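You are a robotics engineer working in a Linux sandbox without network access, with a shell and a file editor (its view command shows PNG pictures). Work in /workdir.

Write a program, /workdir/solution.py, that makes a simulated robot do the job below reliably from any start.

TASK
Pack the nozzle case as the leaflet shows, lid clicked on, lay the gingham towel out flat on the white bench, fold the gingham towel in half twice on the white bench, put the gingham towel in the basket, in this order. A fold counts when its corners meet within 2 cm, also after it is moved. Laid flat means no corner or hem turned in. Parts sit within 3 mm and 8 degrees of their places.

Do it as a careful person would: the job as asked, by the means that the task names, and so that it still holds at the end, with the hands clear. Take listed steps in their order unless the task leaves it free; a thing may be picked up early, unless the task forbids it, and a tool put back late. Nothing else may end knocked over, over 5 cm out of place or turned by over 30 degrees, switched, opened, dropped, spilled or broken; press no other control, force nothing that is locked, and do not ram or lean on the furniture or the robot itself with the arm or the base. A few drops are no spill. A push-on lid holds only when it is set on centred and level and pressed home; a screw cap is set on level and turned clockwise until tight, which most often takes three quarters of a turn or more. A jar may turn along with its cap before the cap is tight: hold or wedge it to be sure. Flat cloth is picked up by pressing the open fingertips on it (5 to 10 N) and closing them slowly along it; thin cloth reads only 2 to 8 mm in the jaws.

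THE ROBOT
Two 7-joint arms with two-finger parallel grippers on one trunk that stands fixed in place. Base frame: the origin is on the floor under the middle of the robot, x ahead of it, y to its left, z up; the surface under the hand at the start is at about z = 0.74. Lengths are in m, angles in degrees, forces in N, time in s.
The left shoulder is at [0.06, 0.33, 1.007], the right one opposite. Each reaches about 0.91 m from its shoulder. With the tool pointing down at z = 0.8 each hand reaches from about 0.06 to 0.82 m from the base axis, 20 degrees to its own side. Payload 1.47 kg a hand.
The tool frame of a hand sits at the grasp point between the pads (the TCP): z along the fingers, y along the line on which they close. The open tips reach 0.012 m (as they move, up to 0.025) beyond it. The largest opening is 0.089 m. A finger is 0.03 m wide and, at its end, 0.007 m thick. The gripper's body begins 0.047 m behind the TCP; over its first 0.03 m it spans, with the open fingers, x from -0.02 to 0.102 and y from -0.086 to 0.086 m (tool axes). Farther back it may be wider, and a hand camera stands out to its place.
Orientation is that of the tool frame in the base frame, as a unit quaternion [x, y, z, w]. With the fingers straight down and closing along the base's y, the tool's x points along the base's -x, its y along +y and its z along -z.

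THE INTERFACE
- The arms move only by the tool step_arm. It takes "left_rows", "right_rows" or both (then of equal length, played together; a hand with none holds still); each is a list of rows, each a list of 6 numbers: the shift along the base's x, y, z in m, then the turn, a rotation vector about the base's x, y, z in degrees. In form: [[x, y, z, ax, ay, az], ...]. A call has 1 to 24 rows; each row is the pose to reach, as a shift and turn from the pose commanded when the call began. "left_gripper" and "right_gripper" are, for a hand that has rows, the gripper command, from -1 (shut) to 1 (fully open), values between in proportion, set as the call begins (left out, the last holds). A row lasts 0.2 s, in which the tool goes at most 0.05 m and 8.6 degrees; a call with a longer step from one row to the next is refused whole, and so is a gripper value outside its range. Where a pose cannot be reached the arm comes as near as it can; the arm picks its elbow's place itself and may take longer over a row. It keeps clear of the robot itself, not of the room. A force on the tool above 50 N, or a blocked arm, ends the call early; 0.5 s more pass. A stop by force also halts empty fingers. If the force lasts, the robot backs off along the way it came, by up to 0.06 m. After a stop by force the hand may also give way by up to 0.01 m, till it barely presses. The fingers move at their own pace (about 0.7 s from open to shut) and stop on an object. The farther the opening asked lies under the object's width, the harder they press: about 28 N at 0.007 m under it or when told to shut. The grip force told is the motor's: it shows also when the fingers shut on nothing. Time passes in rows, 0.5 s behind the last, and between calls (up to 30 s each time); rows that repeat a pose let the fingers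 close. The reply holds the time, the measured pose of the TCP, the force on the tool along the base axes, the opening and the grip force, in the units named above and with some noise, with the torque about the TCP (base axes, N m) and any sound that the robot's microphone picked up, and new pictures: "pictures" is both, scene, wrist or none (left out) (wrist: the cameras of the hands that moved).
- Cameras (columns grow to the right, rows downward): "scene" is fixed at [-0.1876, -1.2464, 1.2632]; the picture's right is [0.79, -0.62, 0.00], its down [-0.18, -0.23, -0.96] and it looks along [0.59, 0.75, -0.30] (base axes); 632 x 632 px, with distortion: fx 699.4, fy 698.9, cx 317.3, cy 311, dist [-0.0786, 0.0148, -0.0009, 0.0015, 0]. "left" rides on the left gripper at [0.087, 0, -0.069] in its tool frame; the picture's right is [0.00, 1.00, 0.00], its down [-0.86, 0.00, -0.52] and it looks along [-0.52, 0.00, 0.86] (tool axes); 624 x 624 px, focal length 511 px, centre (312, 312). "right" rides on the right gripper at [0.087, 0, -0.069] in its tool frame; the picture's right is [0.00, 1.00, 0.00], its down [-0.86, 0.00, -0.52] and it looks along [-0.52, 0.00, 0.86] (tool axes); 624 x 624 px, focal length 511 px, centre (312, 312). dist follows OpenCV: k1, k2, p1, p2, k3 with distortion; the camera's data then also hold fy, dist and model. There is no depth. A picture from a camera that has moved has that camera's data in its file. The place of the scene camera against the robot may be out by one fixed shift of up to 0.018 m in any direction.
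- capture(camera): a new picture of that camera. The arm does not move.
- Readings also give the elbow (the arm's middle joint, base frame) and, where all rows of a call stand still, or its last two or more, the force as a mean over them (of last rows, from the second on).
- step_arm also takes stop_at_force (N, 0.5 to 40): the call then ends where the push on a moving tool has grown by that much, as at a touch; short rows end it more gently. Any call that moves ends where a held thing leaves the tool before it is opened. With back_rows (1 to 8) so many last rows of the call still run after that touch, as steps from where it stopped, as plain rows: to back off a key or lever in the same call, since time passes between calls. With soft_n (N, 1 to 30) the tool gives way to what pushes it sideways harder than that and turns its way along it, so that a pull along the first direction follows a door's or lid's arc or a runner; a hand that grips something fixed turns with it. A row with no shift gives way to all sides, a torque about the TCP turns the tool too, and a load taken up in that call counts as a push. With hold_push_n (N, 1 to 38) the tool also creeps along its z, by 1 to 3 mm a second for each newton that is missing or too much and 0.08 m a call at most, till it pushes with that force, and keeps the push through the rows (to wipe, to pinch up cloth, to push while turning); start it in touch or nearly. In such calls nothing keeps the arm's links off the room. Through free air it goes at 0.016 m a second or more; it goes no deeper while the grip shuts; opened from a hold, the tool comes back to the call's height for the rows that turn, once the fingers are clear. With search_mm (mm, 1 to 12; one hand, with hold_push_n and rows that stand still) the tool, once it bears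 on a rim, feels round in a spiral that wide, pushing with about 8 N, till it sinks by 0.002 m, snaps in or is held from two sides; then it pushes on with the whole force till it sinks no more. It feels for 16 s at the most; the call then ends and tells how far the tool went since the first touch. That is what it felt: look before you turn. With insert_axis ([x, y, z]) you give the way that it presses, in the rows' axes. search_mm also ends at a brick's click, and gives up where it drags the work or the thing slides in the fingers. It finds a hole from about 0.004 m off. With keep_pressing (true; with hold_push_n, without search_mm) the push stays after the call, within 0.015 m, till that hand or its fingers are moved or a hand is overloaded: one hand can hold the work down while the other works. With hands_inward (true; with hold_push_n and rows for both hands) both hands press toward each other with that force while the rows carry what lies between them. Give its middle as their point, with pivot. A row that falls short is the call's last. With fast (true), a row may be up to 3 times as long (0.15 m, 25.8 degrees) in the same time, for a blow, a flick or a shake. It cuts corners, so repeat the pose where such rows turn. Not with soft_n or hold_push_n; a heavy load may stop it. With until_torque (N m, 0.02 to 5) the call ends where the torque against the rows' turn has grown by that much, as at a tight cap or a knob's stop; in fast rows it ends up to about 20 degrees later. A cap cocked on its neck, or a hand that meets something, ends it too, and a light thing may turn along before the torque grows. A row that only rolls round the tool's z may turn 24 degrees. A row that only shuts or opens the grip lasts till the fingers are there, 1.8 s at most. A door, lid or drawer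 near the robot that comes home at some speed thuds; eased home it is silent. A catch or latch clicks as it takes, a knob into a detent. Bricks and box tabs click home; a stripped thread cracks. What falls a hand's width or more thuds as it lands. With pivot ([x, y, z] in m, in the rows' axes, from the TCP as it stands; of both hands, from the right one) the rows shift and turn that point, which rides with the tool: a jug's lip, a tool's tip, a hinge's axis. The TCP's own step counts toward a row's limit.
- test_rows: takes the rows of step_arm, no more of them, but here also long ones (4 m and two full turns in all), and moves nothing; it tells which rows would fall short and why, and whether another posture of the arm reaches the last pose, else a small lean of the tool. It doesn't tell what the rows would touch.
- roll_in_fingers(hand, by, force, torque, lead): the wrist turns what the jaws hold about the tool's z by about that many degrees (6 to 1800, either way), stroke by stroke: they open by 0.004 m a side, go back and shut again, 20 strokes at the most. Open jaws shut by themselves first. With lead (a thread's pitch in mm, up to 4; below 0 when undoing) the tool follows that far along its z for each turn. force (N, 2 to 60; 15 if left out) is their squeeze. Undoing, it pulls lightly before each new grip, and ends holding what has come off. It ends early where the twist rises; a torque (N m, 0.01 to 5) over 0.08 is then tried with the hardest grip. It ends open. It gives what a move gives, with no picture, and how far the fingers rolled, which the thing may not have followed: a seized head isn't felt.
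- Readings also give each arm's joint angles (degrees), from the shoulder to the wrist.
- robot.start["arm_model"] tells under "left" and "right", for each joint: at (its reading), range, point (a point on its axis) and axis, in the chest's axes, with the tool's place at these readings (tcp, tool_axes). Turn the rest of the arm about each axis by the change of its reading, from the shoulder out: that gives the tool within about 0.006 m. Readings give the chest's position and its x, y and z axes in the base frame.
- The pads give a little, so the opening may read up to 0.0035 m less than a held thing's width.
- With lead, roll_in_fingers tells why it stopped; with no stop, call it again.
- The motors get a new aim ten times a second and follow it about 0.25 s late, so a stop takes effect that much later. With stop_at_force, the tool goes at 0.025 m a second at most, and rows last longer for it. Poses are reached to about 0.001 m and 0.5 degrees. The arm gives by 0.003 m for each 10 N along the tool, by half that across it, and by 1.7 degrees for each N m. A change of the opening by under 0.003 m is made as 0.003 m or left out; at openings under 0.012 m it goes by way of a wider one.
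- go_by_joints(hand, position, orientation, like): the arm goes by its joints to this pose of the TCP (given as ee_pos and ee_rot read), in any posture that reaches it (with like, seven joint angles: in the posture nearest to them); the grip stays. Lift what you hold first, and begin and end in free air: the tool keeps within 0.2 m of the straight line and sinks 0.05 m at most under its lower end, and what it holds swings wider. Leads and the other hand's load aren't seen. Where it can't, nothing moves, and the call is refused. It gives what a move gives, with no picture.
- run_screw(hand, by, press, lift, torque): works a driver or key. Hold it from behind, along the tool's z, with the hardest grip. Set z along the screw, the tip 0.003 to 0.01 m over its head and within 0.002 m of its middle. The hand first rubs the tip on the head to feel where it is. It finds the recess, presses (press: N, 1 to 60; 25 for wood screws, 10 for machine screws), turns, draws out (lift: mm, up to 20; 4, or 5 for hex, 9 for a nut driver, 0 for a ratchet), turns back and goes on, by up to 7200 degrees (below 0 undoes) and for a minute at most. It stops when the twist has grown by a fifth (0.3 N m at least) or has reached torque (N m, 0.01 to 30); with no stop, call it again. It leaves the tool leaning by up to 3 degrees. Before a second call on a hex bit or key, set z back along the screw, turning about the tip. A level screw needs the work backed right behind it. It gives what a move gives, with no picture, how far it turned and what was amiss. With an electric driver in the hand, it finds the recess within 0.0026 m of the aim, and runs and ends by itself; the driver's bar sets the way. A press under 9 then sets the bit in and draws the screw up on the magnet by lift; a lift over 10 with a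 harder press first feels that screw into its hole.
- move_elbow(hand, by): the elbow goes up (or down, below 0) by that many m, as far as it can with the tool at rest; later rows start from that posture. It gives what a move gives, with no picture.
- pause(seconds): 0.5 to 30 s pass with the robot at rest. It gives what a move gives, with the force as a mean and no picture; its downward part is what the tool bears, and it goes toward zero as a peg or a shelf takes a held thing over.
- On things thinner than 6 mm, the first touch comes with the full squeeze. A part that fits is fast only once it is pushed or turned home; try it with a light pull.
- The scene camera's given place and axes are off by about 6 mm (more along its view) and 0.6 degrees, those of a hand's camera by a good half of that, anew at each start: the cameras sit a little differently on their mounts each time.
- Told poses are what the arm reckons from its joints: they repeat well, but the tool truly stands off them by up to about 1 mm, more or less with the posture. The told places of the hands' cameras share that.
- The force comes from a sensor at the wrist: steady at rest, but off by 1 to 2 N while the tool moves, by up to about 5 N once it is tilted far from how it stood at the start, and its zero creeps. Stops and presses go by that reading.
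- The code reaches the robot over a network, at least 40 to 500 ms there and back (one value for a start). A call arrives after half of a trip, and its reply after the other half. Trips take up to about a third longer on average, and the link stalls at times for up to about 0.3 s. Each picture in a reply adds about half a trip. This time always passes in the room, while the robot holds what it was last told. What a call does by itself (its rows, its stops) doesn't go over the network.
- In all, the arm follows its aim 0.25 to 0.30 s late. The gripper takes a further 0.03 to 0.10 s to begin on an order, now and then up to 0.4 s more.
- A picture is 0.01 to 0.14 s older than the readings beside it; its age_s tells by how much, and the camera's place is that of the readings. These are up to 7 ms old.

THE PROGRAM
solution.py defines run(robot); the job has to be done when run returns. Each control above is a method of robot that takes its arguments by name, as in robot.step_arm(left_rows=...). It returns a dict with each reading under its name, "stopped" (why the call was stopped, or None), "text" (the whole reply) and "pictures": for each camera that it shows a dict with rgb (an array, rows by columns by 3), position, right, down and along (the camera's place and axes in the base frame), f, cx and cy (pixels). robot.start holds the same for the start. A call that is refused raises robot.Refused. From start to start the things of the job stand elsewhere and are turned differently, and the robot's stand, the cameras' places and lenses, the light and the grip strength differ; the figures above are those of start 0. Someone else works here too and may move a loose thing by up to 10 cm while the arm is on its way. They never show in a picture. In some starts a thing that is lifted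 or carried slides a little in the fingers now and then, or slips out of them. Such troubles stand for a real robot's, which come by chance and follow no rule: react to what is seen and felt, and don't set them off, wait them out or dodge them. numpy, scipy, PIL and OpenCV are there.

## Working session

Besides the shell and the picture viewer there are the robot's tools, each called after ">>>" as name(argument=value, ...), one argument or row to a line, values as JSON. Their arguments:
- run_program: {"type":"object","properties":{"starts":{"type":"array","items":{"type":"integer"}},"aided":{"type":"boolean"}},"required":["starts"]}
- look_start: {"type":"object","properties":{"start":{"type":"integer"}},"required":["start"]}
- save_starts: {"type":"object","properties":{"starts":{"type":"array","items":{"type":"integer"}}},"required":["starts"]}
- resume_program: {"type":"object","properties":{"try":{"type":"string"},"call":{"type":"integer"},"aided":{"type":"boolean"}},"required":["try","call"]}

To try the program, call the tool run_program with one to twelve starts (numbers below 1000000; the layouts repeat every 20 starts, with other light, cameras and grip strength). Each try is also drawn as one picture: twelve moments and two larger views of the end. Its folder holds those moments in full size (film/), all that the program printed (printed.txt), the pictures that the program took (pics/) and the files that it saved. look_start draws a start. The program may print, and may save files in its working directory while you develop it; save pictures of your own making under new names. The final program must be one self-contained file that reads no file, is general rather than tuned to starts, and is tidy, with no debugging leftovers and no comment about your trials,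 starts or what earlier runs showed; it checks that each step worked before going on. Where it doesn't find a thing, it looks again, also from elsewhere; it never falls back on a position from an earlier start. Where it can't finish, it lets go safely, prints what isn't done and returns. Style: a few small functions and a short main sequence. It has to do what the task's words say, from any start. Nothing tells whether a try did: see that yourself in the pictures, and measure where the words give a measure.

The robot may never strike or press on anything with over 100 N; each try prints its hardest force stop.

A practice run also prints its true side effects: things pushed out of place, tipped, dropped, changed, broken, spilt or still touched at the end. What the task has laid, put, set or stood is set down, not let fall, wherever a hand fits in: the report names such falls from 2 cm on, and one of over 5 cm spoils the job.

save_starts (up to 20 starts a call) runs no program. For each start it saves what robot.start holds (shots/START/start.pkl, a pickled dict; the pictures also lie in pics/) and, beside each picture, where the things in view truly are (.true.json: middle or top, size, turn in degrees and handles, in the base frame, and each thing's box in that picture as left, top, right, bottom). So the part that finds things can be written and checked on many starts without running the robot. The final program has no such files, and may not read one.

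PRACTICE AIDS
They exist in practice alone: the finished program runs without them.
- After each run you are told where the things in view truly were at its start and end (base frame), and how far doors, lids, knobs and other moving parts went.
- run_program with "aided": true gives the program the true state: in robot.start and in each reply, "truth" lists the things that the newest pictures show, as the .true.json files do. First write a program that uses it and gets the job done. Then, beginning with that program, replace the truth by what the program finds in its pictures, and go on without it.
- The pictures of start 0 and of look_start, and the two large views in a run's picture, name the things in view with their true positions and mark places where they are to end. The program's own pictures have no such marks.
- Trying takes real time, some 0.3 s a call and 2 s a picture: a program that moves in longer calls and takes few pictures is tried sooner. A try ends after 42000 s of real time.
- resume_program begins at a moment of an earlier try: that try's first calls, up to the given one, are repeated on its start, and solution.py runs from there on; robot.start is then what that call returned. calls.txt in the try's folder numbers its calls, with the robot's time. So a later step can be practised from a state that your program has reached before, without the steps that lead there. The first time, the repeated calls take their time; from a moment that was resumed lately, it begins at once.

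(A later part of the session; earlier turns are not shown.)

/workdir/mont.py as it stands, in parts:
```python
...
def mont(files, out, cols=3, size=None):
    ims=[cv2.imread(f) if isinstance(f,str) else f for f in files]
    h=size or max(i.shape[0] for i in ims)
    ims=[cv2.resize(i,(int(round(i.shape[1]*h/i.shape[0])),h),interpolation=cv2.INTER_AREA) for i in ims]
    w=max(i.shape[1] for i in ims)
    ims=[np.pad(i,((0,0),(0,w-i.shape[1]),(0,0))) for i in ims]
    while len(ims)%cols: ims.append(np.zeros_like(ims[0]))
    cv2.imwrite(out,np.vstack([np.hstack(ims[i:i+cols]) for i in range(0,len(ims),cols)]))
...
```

```bash
cd /workdir && cat sumfold.py sumcloth.py dev.py mont.py t_over.py && ls runs/016_start614 && cat runs/016_start614/log.txt | cut -c1-200 | head -150
```

```text
import sys,re,ast,glob,numpy as np
# per stage: corner mismatch for fold order B
def fmt(v): return '('+' '.join('%d'%round(x) for x in v)+')'
for d in sorted(glob.glob(f'runs/{sys.argv[1]}_*')):
    L=open(d+'/log.txt').read().split('\n'); C=None; out=[]; tag=None; on=False
    def show(tag):
        if C is None: return
        if '1' in tag: out.append(f'\n    {tag} c0-c1{fmt(C[0]-C[1])} c3-c2{fmt(C[3]-C[2])} z{top:.0f}')
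        else: out.append(f'\n    {tag} '+''.join(fmt(c) for c in C-np.r_[C.mean(0)[:2],740])+f' max{max(np.linalg.norm((p-q)[:2]) for p in C for q in C):.0f} z{top:.0f}')
    for i,l in enumerate(L):
        m=re.search(r'TRUE towel (\[\[.*\]\]) top (\S+)',l)
        if m: C,top=np.array(ast.literal_eval(m[1]))*1000,(float(m[2])-.74)*1000
        if tag and 'TRUE' not in l: show(tag); tag=None
        if l.startswith('SCENE'):
            t=l.split('_')[-1]
            if 'pinched' in t: on=True
            if on and not t.startswith('pinched1') and not t.startswith('pinched2'): tag=t
        elif l.startswith('STATE') and on: show(l.split()[1]); out.append(' '.join(l.split()[2:]).replace(', ',' '))
        elif 'w0.000' in l and 'hold_push' in l and '> ' not in l: last='s'+'/'.join(re.findall(r' o(\d\S+)',l))
        elif l.startswith(('VAR','SETBACK','MISS')) and on: out.append(l[:50])
        if l.startswith('SCENE') and 'pinched' in l: out.append(last)
    if on: print(d[5:],*out)
import sys,re,ast,glob,numpy as np
for d in sorted(glob.glob(f'runs/{sys.argv[1]}_start*')):
    out=[]; C=None; last=None; prev=None; L=open(d+'/log.txt').read().split('\n')
    for i,l in enumerate(L):
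        m=re.search(r'TRUE towel (\[\[.*\]\]) top (\S+) open (\S+)',l)
        if m: prev,C,top,op=C,np.array(ast.literal_eval(m[1]))*1000,(float(m[2])-.74)*1000,m[3]
        def after():
            m=re.search(r'TRUE towel (\[\[.*\]\])',' '.join(x for x in L[i+1:i+14] if 'TRUE towel' in x)[:200].split(' top')[0]); return np.array(ast.literal_eval(m[1]))*1000 if m else C
        if l.startswith('STATE'):
            tag=l.split()[1]; last=C
            if tag.startswith(('spread','wiped')): out.append('\n   '+l[6:].replace(', ',' ')+f' T{[int(np.linalg.norm(C[k]-C[k-1])) for k in (3,2,1,0)]} z{top:.0f}'.replace(', ',' '))
            elif tag.startswith('fold1'): out.append('\n   '+l[6:].replace(', ',' ')+f" T{(C[0]-C[3]).round().astype(int).tolist()}{(C[1]-C[2]).round().astype(int).tolist()} z{top:.0f}")
            elif tag.startswith('fold2'): out.append('\n   '+l[6:].replace(', ',' ')+f" T{(C-C.mean(0))[:,:2].round().astype(int).tolist()} max{max(np.linalg.norm(p-q) for p in C for q in C):.0f} z{top:.0f}".replace(', ',' '))
        elif l.startswith('GAP'): out.append('g'+l[4:])
        elif 'w0.000' in l and '> ' not in l and ('hold_push' in l or ' r[' not in l): out.append('s'+'/'.join(re.findall(r' o(\d\S+)',l)))
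        elif '> shift_seen' in l:
            v=[float(x) for x in re.findall(r'-?\d+\.\d*',l.split('=')[1])]
            if v[-1]<0.8: out.append('(%.0f,%.0f|%.2f)'%(v[0]*1000,v[1]*1000,v[2]))
        elif l.startswith('SCENE') and 'pinched' in l:
            D=(after()-last)[:,0 if 'pinched1' in l else 1]; out.append('d'+str(D.round().astype(int).tolist()).replace(', ',' '))
        elif 'STOP' in l and 'changed by' not in l: out.append('STOP:'+l.split('STOP')[1][18:70])
        elif l.startswith('SETBACK'): out.append(l[:60])
    if C is not None: out.append(f'END max{max(np.linalg.norm(p-q) for p in C for q in C):.0f} z{top:.0f}')
    print(d[-3:],*out)
import pickle,sys,glob,time,os
for _f in sorted(glob.glob('/workdir/src/[a-y]_*.py')): exec(open(_f).read())
from mont import mont
np.set_printoptions(precision=2,suppress=True,linewidth=200)
def load(f):
    p=pickle.load(open(f[:-4]+'.pkl','rb')); p['rgb']=cv2.imread(f[:-4]+'.png')[...,::-1]; p['hand']='left' if '_left_' in f else 'right'
    p['tcp']=np.array(p['last'][p['hand']+'_ee_pos']); p['turn']=Rotation.from_quat(p['last'][p['hand']+'_ee_rot']); return p
def cal(p): return fit_mount(p,p['tcp'],p['turn'])
def things(p,name): return [t for t in p['truth'] if t['name']==name]
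def bgr(v,gain=None):
    return np.clip(v.rgb[...,::-1]*(gain or 200/np.percentile(v.grey,90)),0,255).astype(np.uint8).copy()
def dots(im,px,col=(0,0,255),r=1):
    for p in np.reshape(px,(-1,2)):
        if np.all(np.abs(p)<5000): cv2.circle(im,tuple(np.round(p).astype(int).tolist()),r,col,-1)
def views(d,keys):
    fs=sorted(glob.glob(d+'/[0-9]*.png')); m=None
    for f in fs:
        if any(k in f for k in keys) and 'scene' not in f:
            p=load(f)
            if p.get('mount') is None and m is None: m=startmount(d)[0]
            yield f,p,View(p,p['tcp'],p['mount'][0] if p.get('mount') else m)

import json
def startmount(d,hand='left'):
    f=sorted(glob.glob(d+f'/pics/*{hand}.json'))[0]; p=json.load(open(f)); p['rgb']=cv2.imread(f[:-5]+'.png')[...,::-1]
    ax=np.array([p['right'],p['down'],p['along']]); tcp=np.array(p['position'])-(MOUNT+[0,0.0005,0])@ax
    return fit_mount(p,tcp,Rotation.from_quat([0,1,0,0]))
import sys, cv2, numpy as np
def mont(files, out, cols=3, size=None):
    ims=[cv2.imread(f) if isinstance(f,str) else f for f in files]
    h=size or max(i.shape[0] for i in ims)
    ims=[cv2.resize(i,(int(round(i.shape[1]*h/i.shape[0])),h),interpolation=cv2.INTER_AREA) for i in ims]
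    w=max(i.shape[1] for i in ims)
    ims=[np.pad(i,((0,0),(0,w-i.shape[1]),(0,0))) for i in ims]
    while len(ims)%cols: ims.append(np.zeros_like(ims[0]))
    cv2.imwrite(out,np.vstack([np.hstack(ims[i:i+cols]) for i in range(0,len(ims),cols)]))
if __name__=='__main__':
    mont(sys.argv[4:],sys.argv[1],int(sys.argv[2]),int(sys.argv[3]) or None)
import sys,glob,cv2,numpy as np
from mont import mont
# out, first(after start), count, dirs
fs=[]; a,n=int(sys.argv[2]),int(sys.argv[3])
for d in sys.argv[4:]:
    L=open(f'runs/{d}/log.txt').read().split('\n'); F=[]; last=None
    for l in L:
        if l.startswith('LOOK'): last=l.split()[1]
        if l.startswith('STATE'): F.append((last,l.split()[1]))
    ims=[]
    for f,t in F[a:a+n]:
        im=cv2.imread(f'runs/{d}/{f}.png')[20:440,20:604].copy(); cv2.putText(im,d[-3:]+' '+t,(5,412),0,0.8,(255,0,0),2); ims.append(im)
    fs+=ims+[np.zeros((420,584,3),np.uint8)]*(n-len(ims))
mont(fs,sys.argv[1],n*(4//n if n<3 else 1) if n!=3 else 3,330)
001_left_overview.pkl
001_left_overview.png
002_left_overview.pkl
002_left_overview.png
003_left_overview.pkl
003_left_overview.png
004_left_overview.pkl
004_left_overview.png
005_left_overview.pkl
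005_left_overview.png
006_left_overview.pkl
006_left_overview.png
007_scene_pinched1.pkl
007_scene_pinched1.png
008_scene_hang1.pkl
008_scene_hang1.png
009_scene_laid1.pkl
009_scene_laid1.png
010_left_overview.pkl
010_left_overview.png
011_scene_pinched2.pkl
011_scene_pinched2.png
012_scene_hang2.pkl
012_scene_hang2.png
013_scene_laid2.pkl
013_scene_laid2.png
014_left_look_around.pkl
014_left_look_around.png
015_left_overview.pkl
015_left_overview.png
016_scene_pinched3.pkl
016_scene_pinched3.png
017_scene_hang3.pkl
017_scene_hang3.png
018_scene_hang3.pkl
018_scene_hang3.png
019_left_body.pkl
019_left_body.png
calls.txt
film
film.png
log.txt
pics
printed.txt
solution.py
{'left': (array([ 0.0012, -0.0407, -0.103 ]), np.float32(0.9210024)), 'right': (array([-0.0038, -0.0374, -0.1073]), np.float32(0.94533795))}
    6.9 l[0.3713, 0.0503, 1.1962]y180 F[0.3, 0.2, 0.2] o88.8 e[-0.06, 0.32, 1.28] r[0.4197, -0.4099, 0.9203]y180 F[0.2, 0.2, -0.1] o88.8 e[0.02, -0.39, 1.3] w0.089  
LOOK 001_left_overview t= 7.8 real=32 mountq 0.92
     TRUE nozzle case [0.651, -0.28, 0.76] -90.0 tilt 0 [0.744, 0.777]
     TRUE large piping nozzle [0.566, -0.216, 0.764] -90.0 tilt 0 [0.744, 0.784]
     TRUE large piping nozzle [0.501, -0.259, 0.764] -90.0 tilt 0 [0.744, 0.784]
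     TRUE large piping nozzle [0.566, -0.302, 0.764] -90.0 tilt 0 [0.744, 0.784]
     TRUE large piping nozzle [0.501, -0.345, 0.764] -90.0 tilt 0 [0.744, 0.784]
     TRUE small piping nozzle [0.501, -0.216, 0.759] -90.0 tilt 0 [0.744, 0.775]
     TRUE small piping nozzle [0.566, -0.259, 0.759] -90.0 tilt 0 [0.744, 0.775]
     TRUE small piping nozzle [0.501, -0.302, 0.759] -90.0 tilt 0 [0.744, 0.775]
     TRUE small piping nozzle [0.566, -0.345, 0.759] -90.0 tilt 0 [0.744, 0.775]
     TRUE nozzle case lid [0.736, -0.28, 0.769] -90.0 tilt 0 [0.744, 0.795]
     TRUE towel [[0.591, 0.097, 0.741], [0.673, -0.05, 0.745], [0.524, -0.032, 0.741], [0.567, 0.243, 0.761]] top 0.811 open 0.21
< truncated lines 205-224 >
...] r[0.6085, -0.0902, 1.0978]y180 F[-0.1, 2.8, 0.0] o2.8 e[0.16, -0.26, 1.28]  {'stop_at_force': 3} STOP stopped in row 9 
    39.1 l[0.6094, 0.2891, 1.097]y180 F[0.1, -2.4, -0.3] o1.7 e[0.12, 0.33, 1.3] r[0.6094, -0.0898, 1.0969]y180 F[-0.3, 2.8, -0.1] o2.8 e[0.16, -0.26, 1.28]   
    40.1 l[0.6099, 0.2849, 1.0998]y180 F[0.3, -0.1, -0.3] o1.7 e[0.12, 0.33, 1.3] r[0.6087, -0.0871, 1.0987]y180 F[-0.2, 0.4, -0.4] o2.8 e[0.16, -0.26, 1.28]   
    41.3 l[0.6099, 0.2848, 1.0997]y180 F[0.2, -0.2, -0.2] o1.7 e[0.12, 0.33, 1.3] r[0.6087, -0.0868, 1.0987]y180 F[-0.1, 0.4, -0.3] o2.8 e[0.16, -0.26, 1.28]   
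GAP 371
    43.8 l[0.3537, 0.3099, 1.0657]y180 F[0.3, -0.3, -0.2] o1.7 e[-0.13, 0.31, 1.24] r[0.3694, -0.0633, 1.0786]y180 F[-0.1, 0.6, -0.4] o2.8 e[0.03, -0.39, 1.3]   
    47.4 l[0.7247, 0.3084, 0.7707]y180 F[0.0, -0.1, 0.0] o1.7 e[0.3, 0.34, 1.19] r[0.7246, -0.0628, 0.7707]y180 F[-0.3, 0.2, 0.9] o2.8 e[0.29, -0.19, 1.14]   
    48.6 l[0.7246, 0.3085, 0.7706]y180 F[0.2, 0.0, -0.1] o24.9 e[0.3, 0.34, 1.19] r[0.7243, -0.0625, 0.7706]y180 F[-0.1, 0.3, 0.2] o24.9 e[0.29, -0.19, 1.14] w0.025  
    49.8 l[0.7243, 0.3077, 0.8417]y180 F[0.4, 0.0, -0.2] o24.9 e[0.27, 0.34, 1.22] r[0.7248, -0.0622, 0.8415]y180 F[0.0, 0.5, 0.5] o24.9 e[0.28, -0.2, 1.17]   
    52.6 l[0.4667, 0.1003, 1.1951]y179 F[0.4, 0.0, 0.0] o88.8 e[-0.0, 0.32, 1.3] r[0.5156, -0.3612, 0.9198]y180 F[0.3, 0.1, -0.2] o88.8 e[0.12, -0.33, 1.3] w0.089  
LOOK 004_left_overview t= 53.4 real=518 mountq 0.92
     TRUE towel [[0.468, 0.33, 0.741], [0.516, -0.138, 0.742], [0.807, -0.096, 0.744], [0.781, 0.32, 0.756]] top 0.77 open 0.91
STATE spreadf1 [467, 289, 417, 317] [4, 9, 5, 6] 0.908
    57.0 l[0.4802, 0.3229, 0.8489]y96 F[0.3, -0.2, -0.3] o40.0 e[0.12, 0.33, 1.3] r[0.5233, -0.1224, 0.8489]y276 F[0.3, 0.3, 0.3] o40.0 e[0.17, -0.27, 1.27] w0.040  
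  > corner_shift ( [0.4686 0.3319] 140.6496) = [ 0.0006 -0.0032]
  > corner_shift ( [ 0.5146 -0.1331] -129.3504) = [ 0.0012 -0.0026]
    59.0 l[0.4799, 0.3196, 0.8165]y96 F[0.2, -0.4, 0.0] o40.0 e[0.14, 0.32, 1.29] r[0.5253, -0.1254, 0.8163]y276 F[0.1, 0.0, 0.1] o40.0 e[0.19, -0.26, 1.27]   
    61.6 l[0.4803, 0.3195, 0.7697]y96 F[0.2, -0.2, 0.1] o40.0 e[0.17, 0.31, 1.28] r[0.5246, -0.1243, 0.7694]y276 F[0.2, 0.1, 0.1] o40.0 e[0.21, -0.25, 1.25]  {'stop_at_force': 4} 
    62.8 l[0.4816, 0.3196, 0.7646]y96 F[-0.1, -0.6, 4.5] o40.0 e[0.18, 0.31, 1.28] r[0.5257, -0.1243, 0.7647]y276 F[-0.2, -0.5, 4.1] o40.0 e[0.21, -0.25, 1.25]  {'hold_push_n': 6} 
    68.5 l[0.4824, 0.3196, 0.7659]y96 F[0.3, -0.4, 6.5] o28.3 e[0.18, 0.31, 1.28] r[0.5269, -0.1236, 0.7656]y276 F[1.4, -0.3, 5.8] o28.3 e[0.21, -0.25, 1.25] w0.028 {'hold_push_n': 6} 
    70.3 l[0.4825, 0.3198, 0.7662]y96 F[0.4, 0.1, 6.8] o14.8 e[0.18, 0.31, 1.28] r[0.5273, -0.1232, 0.766]y276 F[0.9, -0.5, 7.2] o14.0 e[0.21, -0.25, 1.25] w0.016 {'hold_push_n': 6} 
    76.1 l[0.4826, 0.3201, 0.7658]y96 F[0.9, -0.5, 4.9] o2.5 e[0.18, 0.31, 1.28] r[0.5271, -0.123, 0.7657]y276 F[0.2, 0.2, 5.9] o3.6 e[0.21, -0.25, 1.25] w0.000 {'hold_push_n': 6} 
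    78.6 l[0.6132, 0.3126, 1.0954]y90 F[0.0, -0.4, -0.6] o2.5 e[0.19, 0.31, 1.27] r[0.6131, -0.1162, 1.0957]y270 F[0.2, 0.1, 0.1] o2.5 e[0.23, -0.26, 1.24]   
    79.8 l[0.613, 0.3125, 1.0954]y90 F[0.0, -0.4, -0.4] o2.5 e[0.2, 0.31, 1.27] r[0.6133, -0.116, 1.0958]y270 F[0.2, 0.0, -0.2] o2.5 e[0.23, -0.26, 1.24]   
    81.5 l[0.6154, 0.3287, 1.0985]y90 F[0.0, -2.4, 0.0] o2.5 e[0.2, 0.31, 1.27] r[0.6152, -0.1309, 1.0989]y270 F[0.2, 2.0, 0.2] o2.5 e[0.23, -0.26, 1.25]  {'stop_at_force': 3} STOP stopped in row 3 (r
    82.8 l[0.6154, 0.3288, 1.0985]y90 F[0.1, -2.7, -0.2] o2.5 e[0.2, 0.31, 1.27] r[0.6151, -0.1308, 1.0981]y270 F[0.4, 2.3, 0.0] o2.5 e[0.23, -0.26, 1.25]   
    83.7 l[0.6158, 0.3254, 1.0995]y90 F[0.0, -0.5, -0.1] o2.5 e[0.2, 0.31, 1.27] r[0.6157, -0.1271, 1.0993]y270 F[0.4, 0.2, 0.1] o2.5 e[0.23, -0.26, 1.24]   
    85.0 l[0.6158, 0.3252, 1.0994]y90 F[-0.1, -0.5, 0.0] o2.5 e[0.2, 0.31, 1.27] r[0.6156, -0.1268, 1.0994]y270 F[0.4, 0.2, 0.1] o2.5 e[0.23, -0.26, 1.24]   
GAP 452
    87.0 l[0.7952, 0.3256, 1.0765]y90 F[-0.1, -0.4, 0.0] o2.5 e[0.27, 0.31, 1.22] r[0.7936, -0.1301, 1.0757]y270 F[-0.3, 0.8, -0.4] o2.5 e[0.26, -0.26, 1.21]   
    90.5 l[0.4501, 0.3243, 0.7718]y90 F[0.2, -0.4, 0.2] o2.5 e[0.15, 0.32, 1.29] r[0.4509, -0.1263, 0.7722]y270 F[0.4, 0.0, 0.1] o2.5 e[0.17, -0.27, 1.28]   
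    91.7 l[0.4505, 0.3243, 0.772]y90 F[0.1, -0.2, 0.2] o25.5 e[0.15, 0.32, 1.29] r[0.4509, -0.1266, 0.7719]y270 F[0.3, 0.0, 0.2] o25.2 e[0.17, -0.27, 1.28] w0.025  
    92.7 l[0.4505, 0.325, 0.8416]y90 F[-0.3, -0.4, -0.1] o25.5 e[0.1, 0.33, 1.3] r[0.45, -0.1269, 0.8417]y270 F[0.0, -0.3, 0.0] o25.2 e[0.13, -0.29, 1.29]   
    96.2 l[0.468, 0.0997, 1.1961]y180 F[0.2, -0.1, 0.2] o88.8 e[-0.01, 0.32, 1.3] r[0.5165, -0.3603, 0.9197]y180 F[0.3, 0.0, 0.0] o88.8 e[0.12, -0.33, 1.3] w0.089  
LOOK 005_left_overview t= 97.0 real=824 mountq 0.92
     TRUE towel [[0.426, 0.331, 0.741], [0.427, -0.134, 0.741], [0.733, -0.149, 0.743], [0.734, 0.323, 0.757]] top 0.757 open 0.99
STATE spreadn1 [462, 300, 472, 313] [5, 10, 5, 3] 0.991
    100.9 l[0.7259, 0.2393, 0.8168]y88 F[-0.3, -0.2, 0.3] o0.0 e[0.32, 0.31, 1.16] r[0.716, -0.0534, 0.8164]y268 F[0.2, -0.1, 0.2] o0.0 e[0.31, -0.23, 1.12] w0.000  
    103.5 l[0.7259, 0.239, 0.7697]y89 F[-0.2, 0.0, 0.1] o0.0 e[0.33, 0.31, 1.14] r[0.7168, -0.0534, 0.7699]y269 F[0.3, -0.1, 0.3] o0.0 e[0.32, -0.22, 1.09]  {'stop_at_force': 4} 
    104.8 r[0.7181, -0.0533, 0.7654]y269 F[-1.0, -0.5, 6.9] o0.0 e[0.33, -0.22, 1.09]  {'hold_push_n': 9, 'keep_pressing': True} 
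    106.0 l[0.7255, 0.2389, 0.7658]y89 F[0.0, -0.1, 1.3] o0.0 e[0.33, 0.31, 1.14]  {'hold_push_n': 3} 
    108.0 l[0.7288, 0.3126, 0.7657]y88 F[0.0, -6.0, 3.1] o0.0 e[0.33, 0.34, 1.14]  {'hold_push_n': 3} 
    109.3 l[0.7296, 0.3131, 0.7654]y88 F[-2.2, -6.0, 8.8] o0.0 e[0.33, 0.34, 1.14]  {'hold_push_n': 9, 'keep_pressing': True} 
    110.5 r[0.717, -0.0504, 0.7654]y269 F[0.7, 2.9, 3.8] o0.0 e[0.32, -0.22, 1.09]  {'hold_push_n': 3} 
    112.5 r[0.7152, -0.1317, 0.7655]y269 F[0.4, 2.6, 3.7] o0.0 e[0.32, -0.26, 1.13]  {'hold_push_n': 3} 
    113.6 r[0.7157, -0.1318, 0.7654]y269 F[-0.9, 2.8, 7.5] o0.0 e[0.32, -0.26, 1.13]  {'hold_push_n': 9} 
    114.8 l[0.7266, 0.3196, 0.8334]y88 F[-0.1, -0.1, -0.1] o0.0 e[0.31, 0.34, 1.16] r[0.7138, -0.1335, 0.8332]y268 F[0.2, -0.2, 0.4] o0.0 e[0.31, -0.26, 1.15]   
    117.6 l[0.4371, 0.244, 0.8157]y90 F[-0.1, -0.2, -0.3] o0.0 e[0.11, 0.32, 1.3] r[0.4381, -0.0374, 0.817]y270 F[0.3, 0.1, 0.1] o0.0 e[0.17, -0.26, 1.28] w0.000  
    121.0 l[0.4373, 0.2451, 0.7693]y90 F[-0.3, -0.2, 0.0] o0.0 e[0.15, 0.32, 1.29] r[0.4354, -0.0369, 0.7693]y270 F[0.5, -0.2, 0.1] o0.0 e[0.19, -0.25, 1.26]  {'stop_at_force': 4} 
    122.3 r[0.4376, -0.0354, 0.7654]y270 F[-1.4, -1.9, 11.6] o0.0 e[0.19, -0.25, 1.26]  {'hold_push_n': 9, 'keep_pressing': True} 
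    123.5 l[0.4373, 0.2452, 0.7663]y90 F[0.0, -0.2, -0.1] o0.0 e[0.15, 0.32, 1.29]  {'hold_push_n': 3} 
    125.5 l[0.4385, 0.3211, 0.7658]y90 F[0.5, -3.4, 3.9] o0.0 e[0.15, 0.33, 1.29]  {'hold_push_n': 3} 
    126.8 l[0.439, 0.3213, 0.7657]y90 F[-1.6, -4.0, 8.8] o0.0 e[0.15, 0.33, 1.29]  {'hold_push_n': 9, 'keep_pressing': True} 
    128.0 r[0.4365, -0.0344, 0.7654]y270 F[0.9, 2.4, 2.7] o0.0 e[0.19, -0.25, 1.26]  {'hold_push_n': 3} 
    130.0 r[0.436, -0.1161, 0.7654]y270 F[0.6, 2.3, 3.4] o0.0 e[0.18, -0.28, 1.28]  {'hold_push_n': 3} 
    131.1 r[0.4365, -0.1159, 0.7652]y270 F[-1.0, 1.2, 9.3] o0.0 e[0.18, -0.28, 1.28]  {'hold_push_n': 9} 
    132.3 l[0.4351, 0.3241, 0.8349]y90 F[0.1, -0.1, -0.4] o0.0 e[0.09, 0.33, 1.3] r[0.4358, -0.1174, 0.8347]y270 F[0.6, -0.1, -0.3] o0.0 e[0.13, -0.3, 1.29]   
    135.7 l[0.4676, 0.0987, 1.1962]y180 F[0.6, -0.2, -0.1] o88.8 e[-0.03, 0.26, 1.28] r[0.5158, -0.3609, 0.9204]y180 F[0.6, -0.2, -0.2] o88.8 e[0.11, -0.33, 1.3] w0.089  
LOOK 006_left_overview t= 136.6 real=1181 mountq 0.92
     TRUE towel [[0.426, 0.353, 0.741], [0.436, -0.12, 0.741], [0.745, -0.11, 0.748], [0.74, 0.353, 0.755]] top 0.755 open 0.98
STATE wiped [471, 302, 467, 318] [3, 3, 6, 1] 0.987
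    139.9 l[0.7073, 0.2445, 0.9004]y181 F[0.1, 0.0, -0.5] o44.8 e[0.28, 0.37, 1.21] r[0.4594, 0.0007, 0.899]y181 F[0.4, 0.0, 0.1] o44.8 e[0.14, -0.27, 1.29] w0.045  
    142.0 l[0.7068, 0.1268, 0.8492]y181 F[0.0, -0.2, -0.5] o44.8 e[0.31, 0.32, 1.18] r[0.4585, 0.1207, 0.8496]y181 F[0.4, -0.1, 0.1] o44.8 e[0.2, -0.21, 1.24] w0.045  
  > weave_shift (  [0.7101 0.1253]) = [ 0.002 -0.002]
  > weave_shift (  [0.4621 0.1213]) = [ 0.001 -0.004]
    145.4 l[0.7089, 0.1238, 0.8175]y181 F[0.2, -0.3, -0.4] o44.8 e[0.32, 0.32, 1.16] r[0.4598, 0.1169, 0.8161]y181 F[0.4, 0.1, 0.1] o44.8 e[0.21, -0.2, 1.23]   
    148.2 l[0.709, 0.123, 0.7692]y181 F[0.0, 0.0, -0.4] o44.8 e[0.33, 0.32, 1.14] r[0.4596, 0.1181, 0.7687]y181 F[0.3, 0.0, 0.0] o44.8 e[0.23, -0.19, 1.21]  {'stop_at_force': 4} 
    149.4 l[0.7116, 0.1225, 0.7666]y181 F[-1.5, 0.1, 6.2] o44.8 e[0.33, 0.31, 1.14] r[0.4609, 0.1191, 0.7658]y181 F[-0.6, -0.3, 5.1] o45.1 e[0.23, -0.18, 1.21]  {'hold_push_n': 6} 
    150.7 l[0.7122, 0.1226, 0.7678]y181 F[0.5, -0.3, 6.1] o31.6 e[0.33, 0.32, 1.14] r[0.4616, 0.1201, 0.7671]y181 F[-0.2, 0.8, 6.6] o31.9 e[0.23, -0.19, 1.21] w0.033 {'hold_push_n': 6} 
    151.9 l[0.7125, 0.1224, 0.7681]y181 F[0.3, 0.1, 6.6] o19.9 e[0.33, 0.32, 1.14] r[0.4615, 0.1198, 0.7679]y181 F[0.0, 1.3, 6.1] o19.3 e[0.23, -0.19, 1.21] w0.021 {'hold_push_n': 6} 
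    157.7 l[0.712, 0.1221, 0.7676]y181 F[0.2, -0.5, 5.3] o2.8 e[0.33, 0.32, 1.14] r[0.4617, 0.1194, 0.7674]y181 F[-0.2, 0.1, 7.4] o2.5 e[0.23, -0.18, 1.21] w0.000 {'hold_push_n': 6} 
SCENE 007_scene_pinched1
     TRUE towel [[0.43, 0.338, 0.741], [0.434, -0.1, 0.741], [0.746, -0.095, 0.748], [0.743, 0.338, 0.755]] top 0.76 open 0.92
    162.9 l[0.613, 0.1615, 1.0095]y270 F[0.3, -0.2, -1.1] o2.8 e[0.22, 0.3, 1.25] r[0.6158, -0.0899, 1.0113]y270 F[0.5, 0.7, -0.4] o2.5 e[0.22, -0.29, 1.25]   
    165.6 l[0.7641, 0.1611, 1.0103]y270 F[-0.2, -0.3, -0.9] o2.8 e[0.29, 0.29, 1.19] r[0.7652, -0.0923, 1.0081]y270 F[0.3, 0.4, -0.7] o2.5 e[0.29, -0.28, 1.2]   
SCENE 008_scene_hang1
     TRUE towel [[0.768, -0.119, 0.763], [0.804, -0.107, 0.765], [0.788, 0.192, 0.769], [0.75, 0.188, 0.765]] top 1.0 open 0.07
    168.9 l[0.4542, 0.1614, 0.7706]y270 F[0.0, -0.1, -0.7] o2.8 e[0.19, 0.3, 1.27] r[0.4574, -0.088, 0.7719]y270 F[0.9, 0.2, 0.0] o2.5 e[0.19, -0.29, 1.27]   
SCENE 009_scene_laid1
     TRUE towel [[0.673, -0.122, 0.742], [0.682, -0.112, 0.741], [0.674, 0.199, 0.75], [0.662, 0.181, 0.741]] top 0.761 open 0.49
    170.5 l[0.4544, 0.1614, 0.7706]y270 F[0.0, -0.1, -0.5] o24.9 e[0.19, 0.3, 1.27] r[0.457, -0.0885, 0.7719]y270 F[0.7, 0.0, -0.3] o24.4 e[0.19, -0.29, 1.27] w0.025  
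    171.5 l[0.4545, 0.1591, 0.8421]y270 F[0.2, 0.1, -0.6] o24.9 e[0.14, 0.31, 1.29] r[0.4566, -0.0887, 0.8415]y270 F[0.6, -0.1, -0.4] o24.4 e[0.15, -0.3, 1.29]   
    172.8 l[0.4549, 0.2611, 0.8906]y270 F[-0.1, -0.2, -0.4] o24.9 e[0.08, 0.31, 1.3] r[0.4569, -0.1881, 0.8906]y270 F[0.7, 0.2, -0.1] o24.4 e[0.09, -0.32, 1.3]   
    176.2 l[0.4675, 0.0991, 1.1963]y180 F[0.2, -0.1, -0.7] o88.8 e[-0.0, 0.32, 1.3] r[0.5165, -0.3611, 0.9199]y179 F[0.6, 0.0, 0.0] o88.8 e[0.12, -0.34, 1.3] w0.089  
LOOK 010_left_overview t= 177.0 real=1602 mountq 0.92
     TRUE towel [[0.674, -0.122, 0.742], [0.682, -0.112, 0.741], [0.674, 0.199, 0.75], [0.662, 0.181, 0.741]] top 0.755 open 0.5
STATE fold1 [317, 226, 314, 234] [4, 2, 8, 6] 0.504
    180.2 l[0.6469, 0.1602, 0.9]y180 F[-0.2, -0.2, -0.4] o44.8 e[0.23, 0.3, 1.25] r[0.4624, -0.0797, 0.9]y180 F[0.3, 0.0, 0.1] o44.8 e[0.11, -0.3, 1.3] w0.045  
    182.4 l[0.6469, 0.0406, 0.8481]y180 F[-0.1, 0.0, -0.5] o44.8 e[0.27, 0.25, 1.2] r[0.4627, 0.0409, 0.8485]y180 F[0.3, -0.1, 0.1] o44.8 e[0.2, -0.26, 1.26] w0.045  
  > weave_shift (  [0.6502 0.0403]) = [ 0.002 -0.002]
  > weave_shift (  [0.4662 0.0407]) = [ 0.    -0.003]
    185.0 l[0.6492, 0.0381, 0.8164]y180 F[0.0, 0.0, -0.4] o44.8 e[0.28, 0.25, 1.19] r[0.4627, 0.0382, 0.8168]y180 F[0.2, -0.1, 0.1] o44.8 e[0.21, -0.26, 1.25]   
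    187.6 l[0.6491, 0.0385, 0.7693]y180 F[0.2, -0.1, -0.5] o44.8 e[0.29, 0.24, 1.17] r[0.4627, 0.0377, 0.7689]y180 F[0.4, -0.1, 0.1] o44.8 e[0.23, -0.24, 1.23]  {'stop_at_force': 4} 
    188.8 l[0.6509, 0.0375, 0.7667]y180 F[-1.8, 0.5, 6.2] o45.1 e[0.29, 0.24, 1.17] r[0.4646, 0.0387, 0.7664]y180 F[-0.3, -1.0, 6.3] o45.1 e[0.24, -0.24, 1.23]  {'hold_push_n': 6} 
    190.1 l[0.6517, 0.0368, 0.768]y180 F[-0.4, -0.4, 6.6] o31.9 e[0.29, 0.24, 1.17] r[0.4655, 0.0391, 0.7674]y180 F[0.1, -0.1, 6.1] o32.8 e[0.24, -0.24, 1.23] w0.033 {'hold_push_n': 6} 
    191.5 l[0.6515, 0.0364, 0.7688]y180 F[0.5, -1.1, 6.2] o19.9 e[0.29, 0.24, 1.17] r[0.4658, 0.0391, 0.7678]y180 F[0.7, -0.4, 7.3] o19.3 e[0.24, -0.25, 1.23] w0.021 {'hold_push_n': 6} 
    193.3 l[0.6512, 0.0372, 0.7679]y180 F[-0.9, 0.5, 6.0] o4.5 e[0.29, 0.24, 1.17] r[0.4655, 0.0393, 0.7677]y180 F[0.4, 0.3, 5.9] o4.5 e[0.24, -0.24, 1.23] w0.000 {'hold_push_n': 6} 
SCENE 011_scene_pinched2
     TRUE towel [[0.676, -0.106, 0.742], [0.684, -0.095, 0.741], [0.678, 0.178, 0.751], [0.666, 0.163, 0.741]] top 0.763 open 0.44
    198.1 l[0.6138, 0.1297, 0.9309]y270 F[0.4, -1.9, -0.8] o3.9 e[0.22, 0.26, 1.24] r[0.6145, -0.0589, 0.9304]y270 F[0.5, 1.8, -0.2] o4.5 e[0.26, -0.32, 1.23]   
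    200.4 l[0.6906, 0.1285, 0.9297]y270 F[-0.1, -0.1, -0.7] o3.9 e[0.29, 0.24, 1.17] r[0.6929, -0.0574, 0.9306]y270 F[0.5, 0.2, -0.3] o4.5 e[0.31, -0.28, 1.16]   
SCENE 012_scene_hang2
     TRUE towel [[0.718, 0.153, 0.764], [0.715, 0.157, 0.77], [0.678, 0.155, 0.773], [0.707, 0.141, 0.771]] top 0.924 open 0.07
    203.1 l[0.4571, 0.128, 0.7755]y270 F[1.6, -0.5, 7.0] o4.5 e[0.17, 0.26, 1.27] r[0.4565, -0.0569, 0.7731]y270 F[1.5, -0.1, 3.5] o4.8 e[0.23, -0.32, 1.25]   
SCENE 013_scene_laid2
     TRUE towel [[0.598, 0.155, 0.749], [0.593, 0.159, 0.751], [0.556, 0.154, 0.748], [0.584, 0.142, 0.75]] top 0.769 open 0.24
    205.6 l[0.4565, 0.1272, 0.7778]y270 F[-0.1, 0.1, -0.6] o25.2 e[0.17, 0.26, 1.27] r[0.4561, -0.0573, 0.7714]y270 F[0.6, -0.1, -0.1] o24.9 e[0.22, -0.32, 1.25] w0.025  
    207.6 l[0.4554, 0.1304, 0.8347]y270 F[-0.2, -0.1, -0.5] o25.2 e[0.14, 0.28, 1.29] r[0.4563, -0.0566, 0.841]y270 F[0.6, 0.0, -0.1] o24.9 e[0.18, -0.32, 1.28]   
    209.0 l[0.4543, 0.2298, 0.8907]y270 F[-0.3, -0.1, -0.3] o25.2 e[0.09, 0.32, 1.3] r[0.4568, -0.1579, 0.8917]y270 F[0.5, -0.2, -0.2] o24.9 e[0.09, -0.3, 1.3]   
    212.4 l[0.5275, 0.488, 1.1561]y180 F[0.4, -0.4, -0.8] o25.2 e[-0.01, 0.43, 1.28]   
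LOOK 014_left_look_around t= 213.3 real=1987 mountq 0.92
     TRUE towel [[0.598, 0.156, 0.75], [0.593, 0.16, 0.751], [0.555, 0.154, 0.747], [0.584, 0.143, 0.75]] top 0.76 open 0.26
  > find_basket () = [0.5907 0.5006 2.07  ]
    216.6 l[0.4667, 0.0991, 1.1961]y180 F[0.4, -0.1, -0.4] o88.8 e[0.02, 0.36, 1.3] r[0.5157, -0.3604, 0.9199]y180 F[0.5, 0.2, 0.1] o88.5 e[0.12, -0.34, 1.3] w0.089  
LOOK 015_left_overview t= 217.5 real=2001 mountq 0.92
STATE fold2 [231, 156, 230, 160] [8, 4, 4, 5] 0.254
VAR 0.045 0.008 -1
```

```bash
cd /workdir && ls runs/016_start614/pics | head -50 && python3 - <<'E'
import cv2
from mont import mont
d='runs/016_start614/'
ims=[cv2.imread(d+f+'.png')[40:440,40:590] for f in ['005_left_overview','006_left_overview','010_left_overview','015_left_overview']]
mont(ims,'v/a.png',2,600)
E
nproc; free -g | head -2
```

```text
000_left.json
000_left.png
000_right.json
000_right.png
000_scene.json
000_scene.png
004_left.json
004_left.png
006_left.json
006_left.png
009_left.json
009_left.png
012_left.json
012_left.png
012_right.json
012_right.png
036_left.json
036_left.png
038_left.json
038_left.png
038_right.json
038_right.png
062_left.json
062_left.png
090_left.json
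090_left.png
093_left.json
093_left.png
093_right.json
093_right.png
102_scene.json
102_scene.png
105_scene.json
105_scene.png
107_scene.json
107_scene.png
112_left.json
112_left.png
116_left.json
116_left.png
116_right.json
116_right.png
124_scene.json
124_scene.png
127_scene.json
127_scene.png
129_scene.json
129_scene.png
134_left.json
134_left.png
2
               total        used        free      shared  buff/cache   available
Mem:               3           0           3           0           0           3
```

View /workdir/v/a.png

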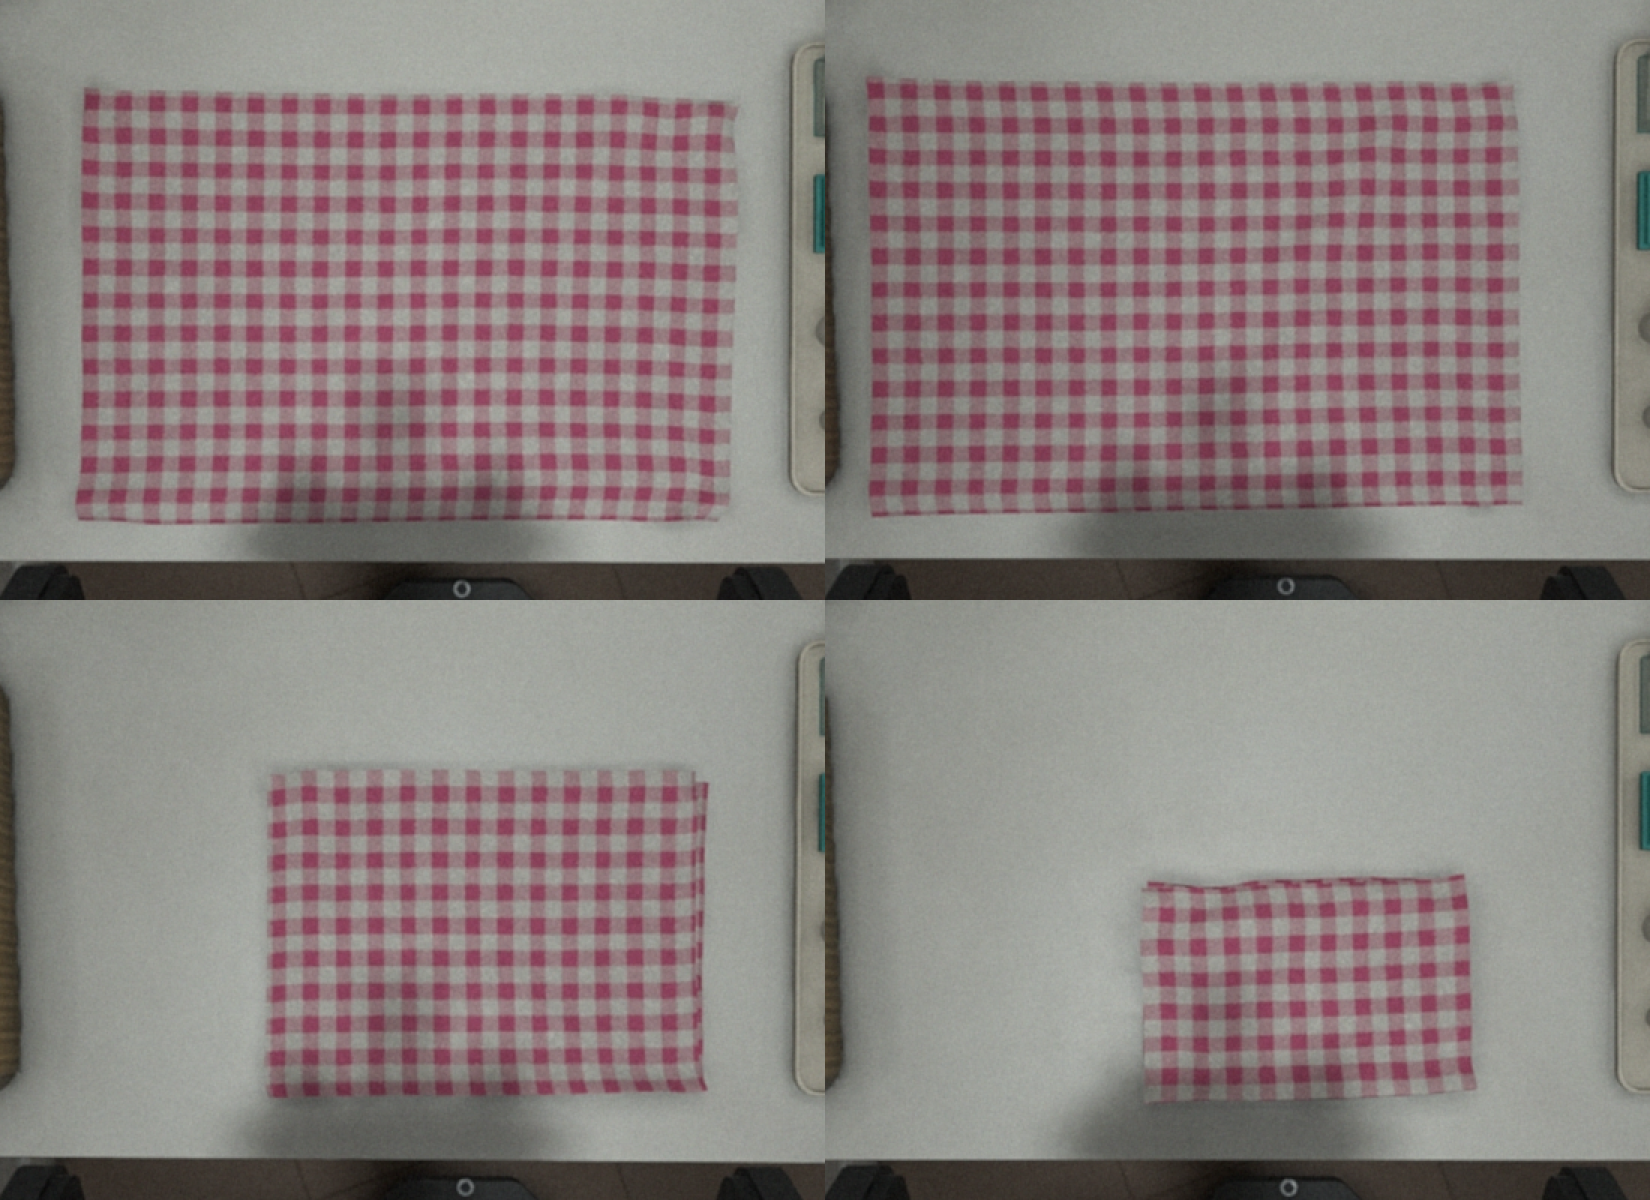

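```bash
cd /workdir && sed -n 88,104p runs/016_start614/calls.txt | cut -c1-220; cat runs/016_start614/pics/093_left.json; python3 sumfold.py 016
```

```text
88 176.2 s step_arm
89 177.0 s step_arm
90 180.2 s step_arm
91 182.4 s step_arm
92 183.2 s step_arm
93 185.0 s step_arm
94 187.6 s step_arm
95 188.8 s step_arm
96 190.1 s step_arm
97 191.5 s step_arm
98 193.3 s step_arm
99 193.4 s capture
100 198.1 s step_arm
101 200.4 s step_arm
102 200.5 s capture
103 203.1 s step_arm
104 203.2 s capture
{"position": [0.7826, 0.1272, 0.9291], "right": [0.0173, -0.9998, 0.0037], "down": [-0.9202, -0.0144, 0.3913], "along": [-0.3912, -0.0101, -0.9203], "f": 510.8, "cx": 312.0, "cy": 312.0, "age_s": 0.137}016_start612 s2.4/2.9 
    hang1 c0-c1(-13 -7 4) c3-c2(-21 -8 -2) z258 
    laid1 c0-c1(-17 -11 -2) c3-c2(0 -9 0) z20 
    fold1 c0-c1(-17 -12 -2) c3-c2(0 -8 0) z15 [318 236 309 233] [3 1 10 5] 0.509 SETBACK missed the towel 
    setback (-12 -145 1)(4 -134 3)(4 144 1)(6 135 1) max289 z20
016_start614 s2.8/2.5 
    hang1 c0-c1(-36 -12 -2) c3-c2(-38 -4 -4) z260 
    laid1 c0-c1(-9 -10 1) c3-c2(-12 -18 -9) z21 
    fold1 c0-c1(-8 -10 1) c3-c2(-12 -18 -9) z15 [317 226 314 234] [4 2 8 6] 0.504 s4.5/4.5 
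    hang2 (14 2 24)(10 6 30)(-26 4 33)(2 -10 31) max40 z184 
    laid2 (15 2 9)(10 6 11)(-27 2 8)(1 -10 10) max42 z29 
    fold2 (16 3 10)(10 7 11)(-28 1 7)(2 -10 10) max43 z20 [231 156 230 160] [8 4 4 5] 0.254 VAR 0.045 0.008 -1 s10.9 
    pinched3 (15 2 8)(10 6 10)(-26 2 10)(1 -10 10) max41 z20 
    hang3 (-28 -38 57)(0 -36 78)(20 22 6)(8 51 16) max96 z308 
    hang3 (-28 -26 6)(-12 -70 6)(24 32 6)(16 64 17) max137 z58 
    basket (-28 -26 6)(-12 -69 6)(24 31 6)(16 65 17) max137 z57 
016_start618 s3.2/2.9 
    hang1 c0-c1(23 12 -6) c3-c2(20 12 -2) z258 
    laid1 c0-c1(11 10 -2) c3-c2(6 11 12) z19 
    fold1 c0-c1(11 10 -2) c3-c2(6 11 12) z16 [309 233 311 235] [2 5 7 2] 0.506 s3.6/4.3 
    hang2 (31 -76 23)(47 68 10)(-75 78 2)(-4 -70 26) max187 z182 
    laid2 (-4 -86 1)(74 66 5)(-60 85 1)(-9 -66 1) max180 z34 
    fold2 (-6 -86 1)(74 64 6)(-59 86 1)(-10 -65 1) max180 z37 [236 155 279 140] [21 1 4 30] 0.308 VAR 0.05 0.017 1 s4.3 
    pinched3 (-15 -86 3)(78 67 6)(-57 85 1)(-6 -67 1) max179 z36 
    hang3 (11 57 275)(13 -152 1)(-53 -103 1)(30 199 101) max351 z305 
    hang3 (-103 74 6)(49 -147 1)(-15 -96 1)(70 168 41) max316 z70 
    basket (-105 70 6)(47 -151 1)(-17 -100 1)(75 181 14) max333 z61 
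```

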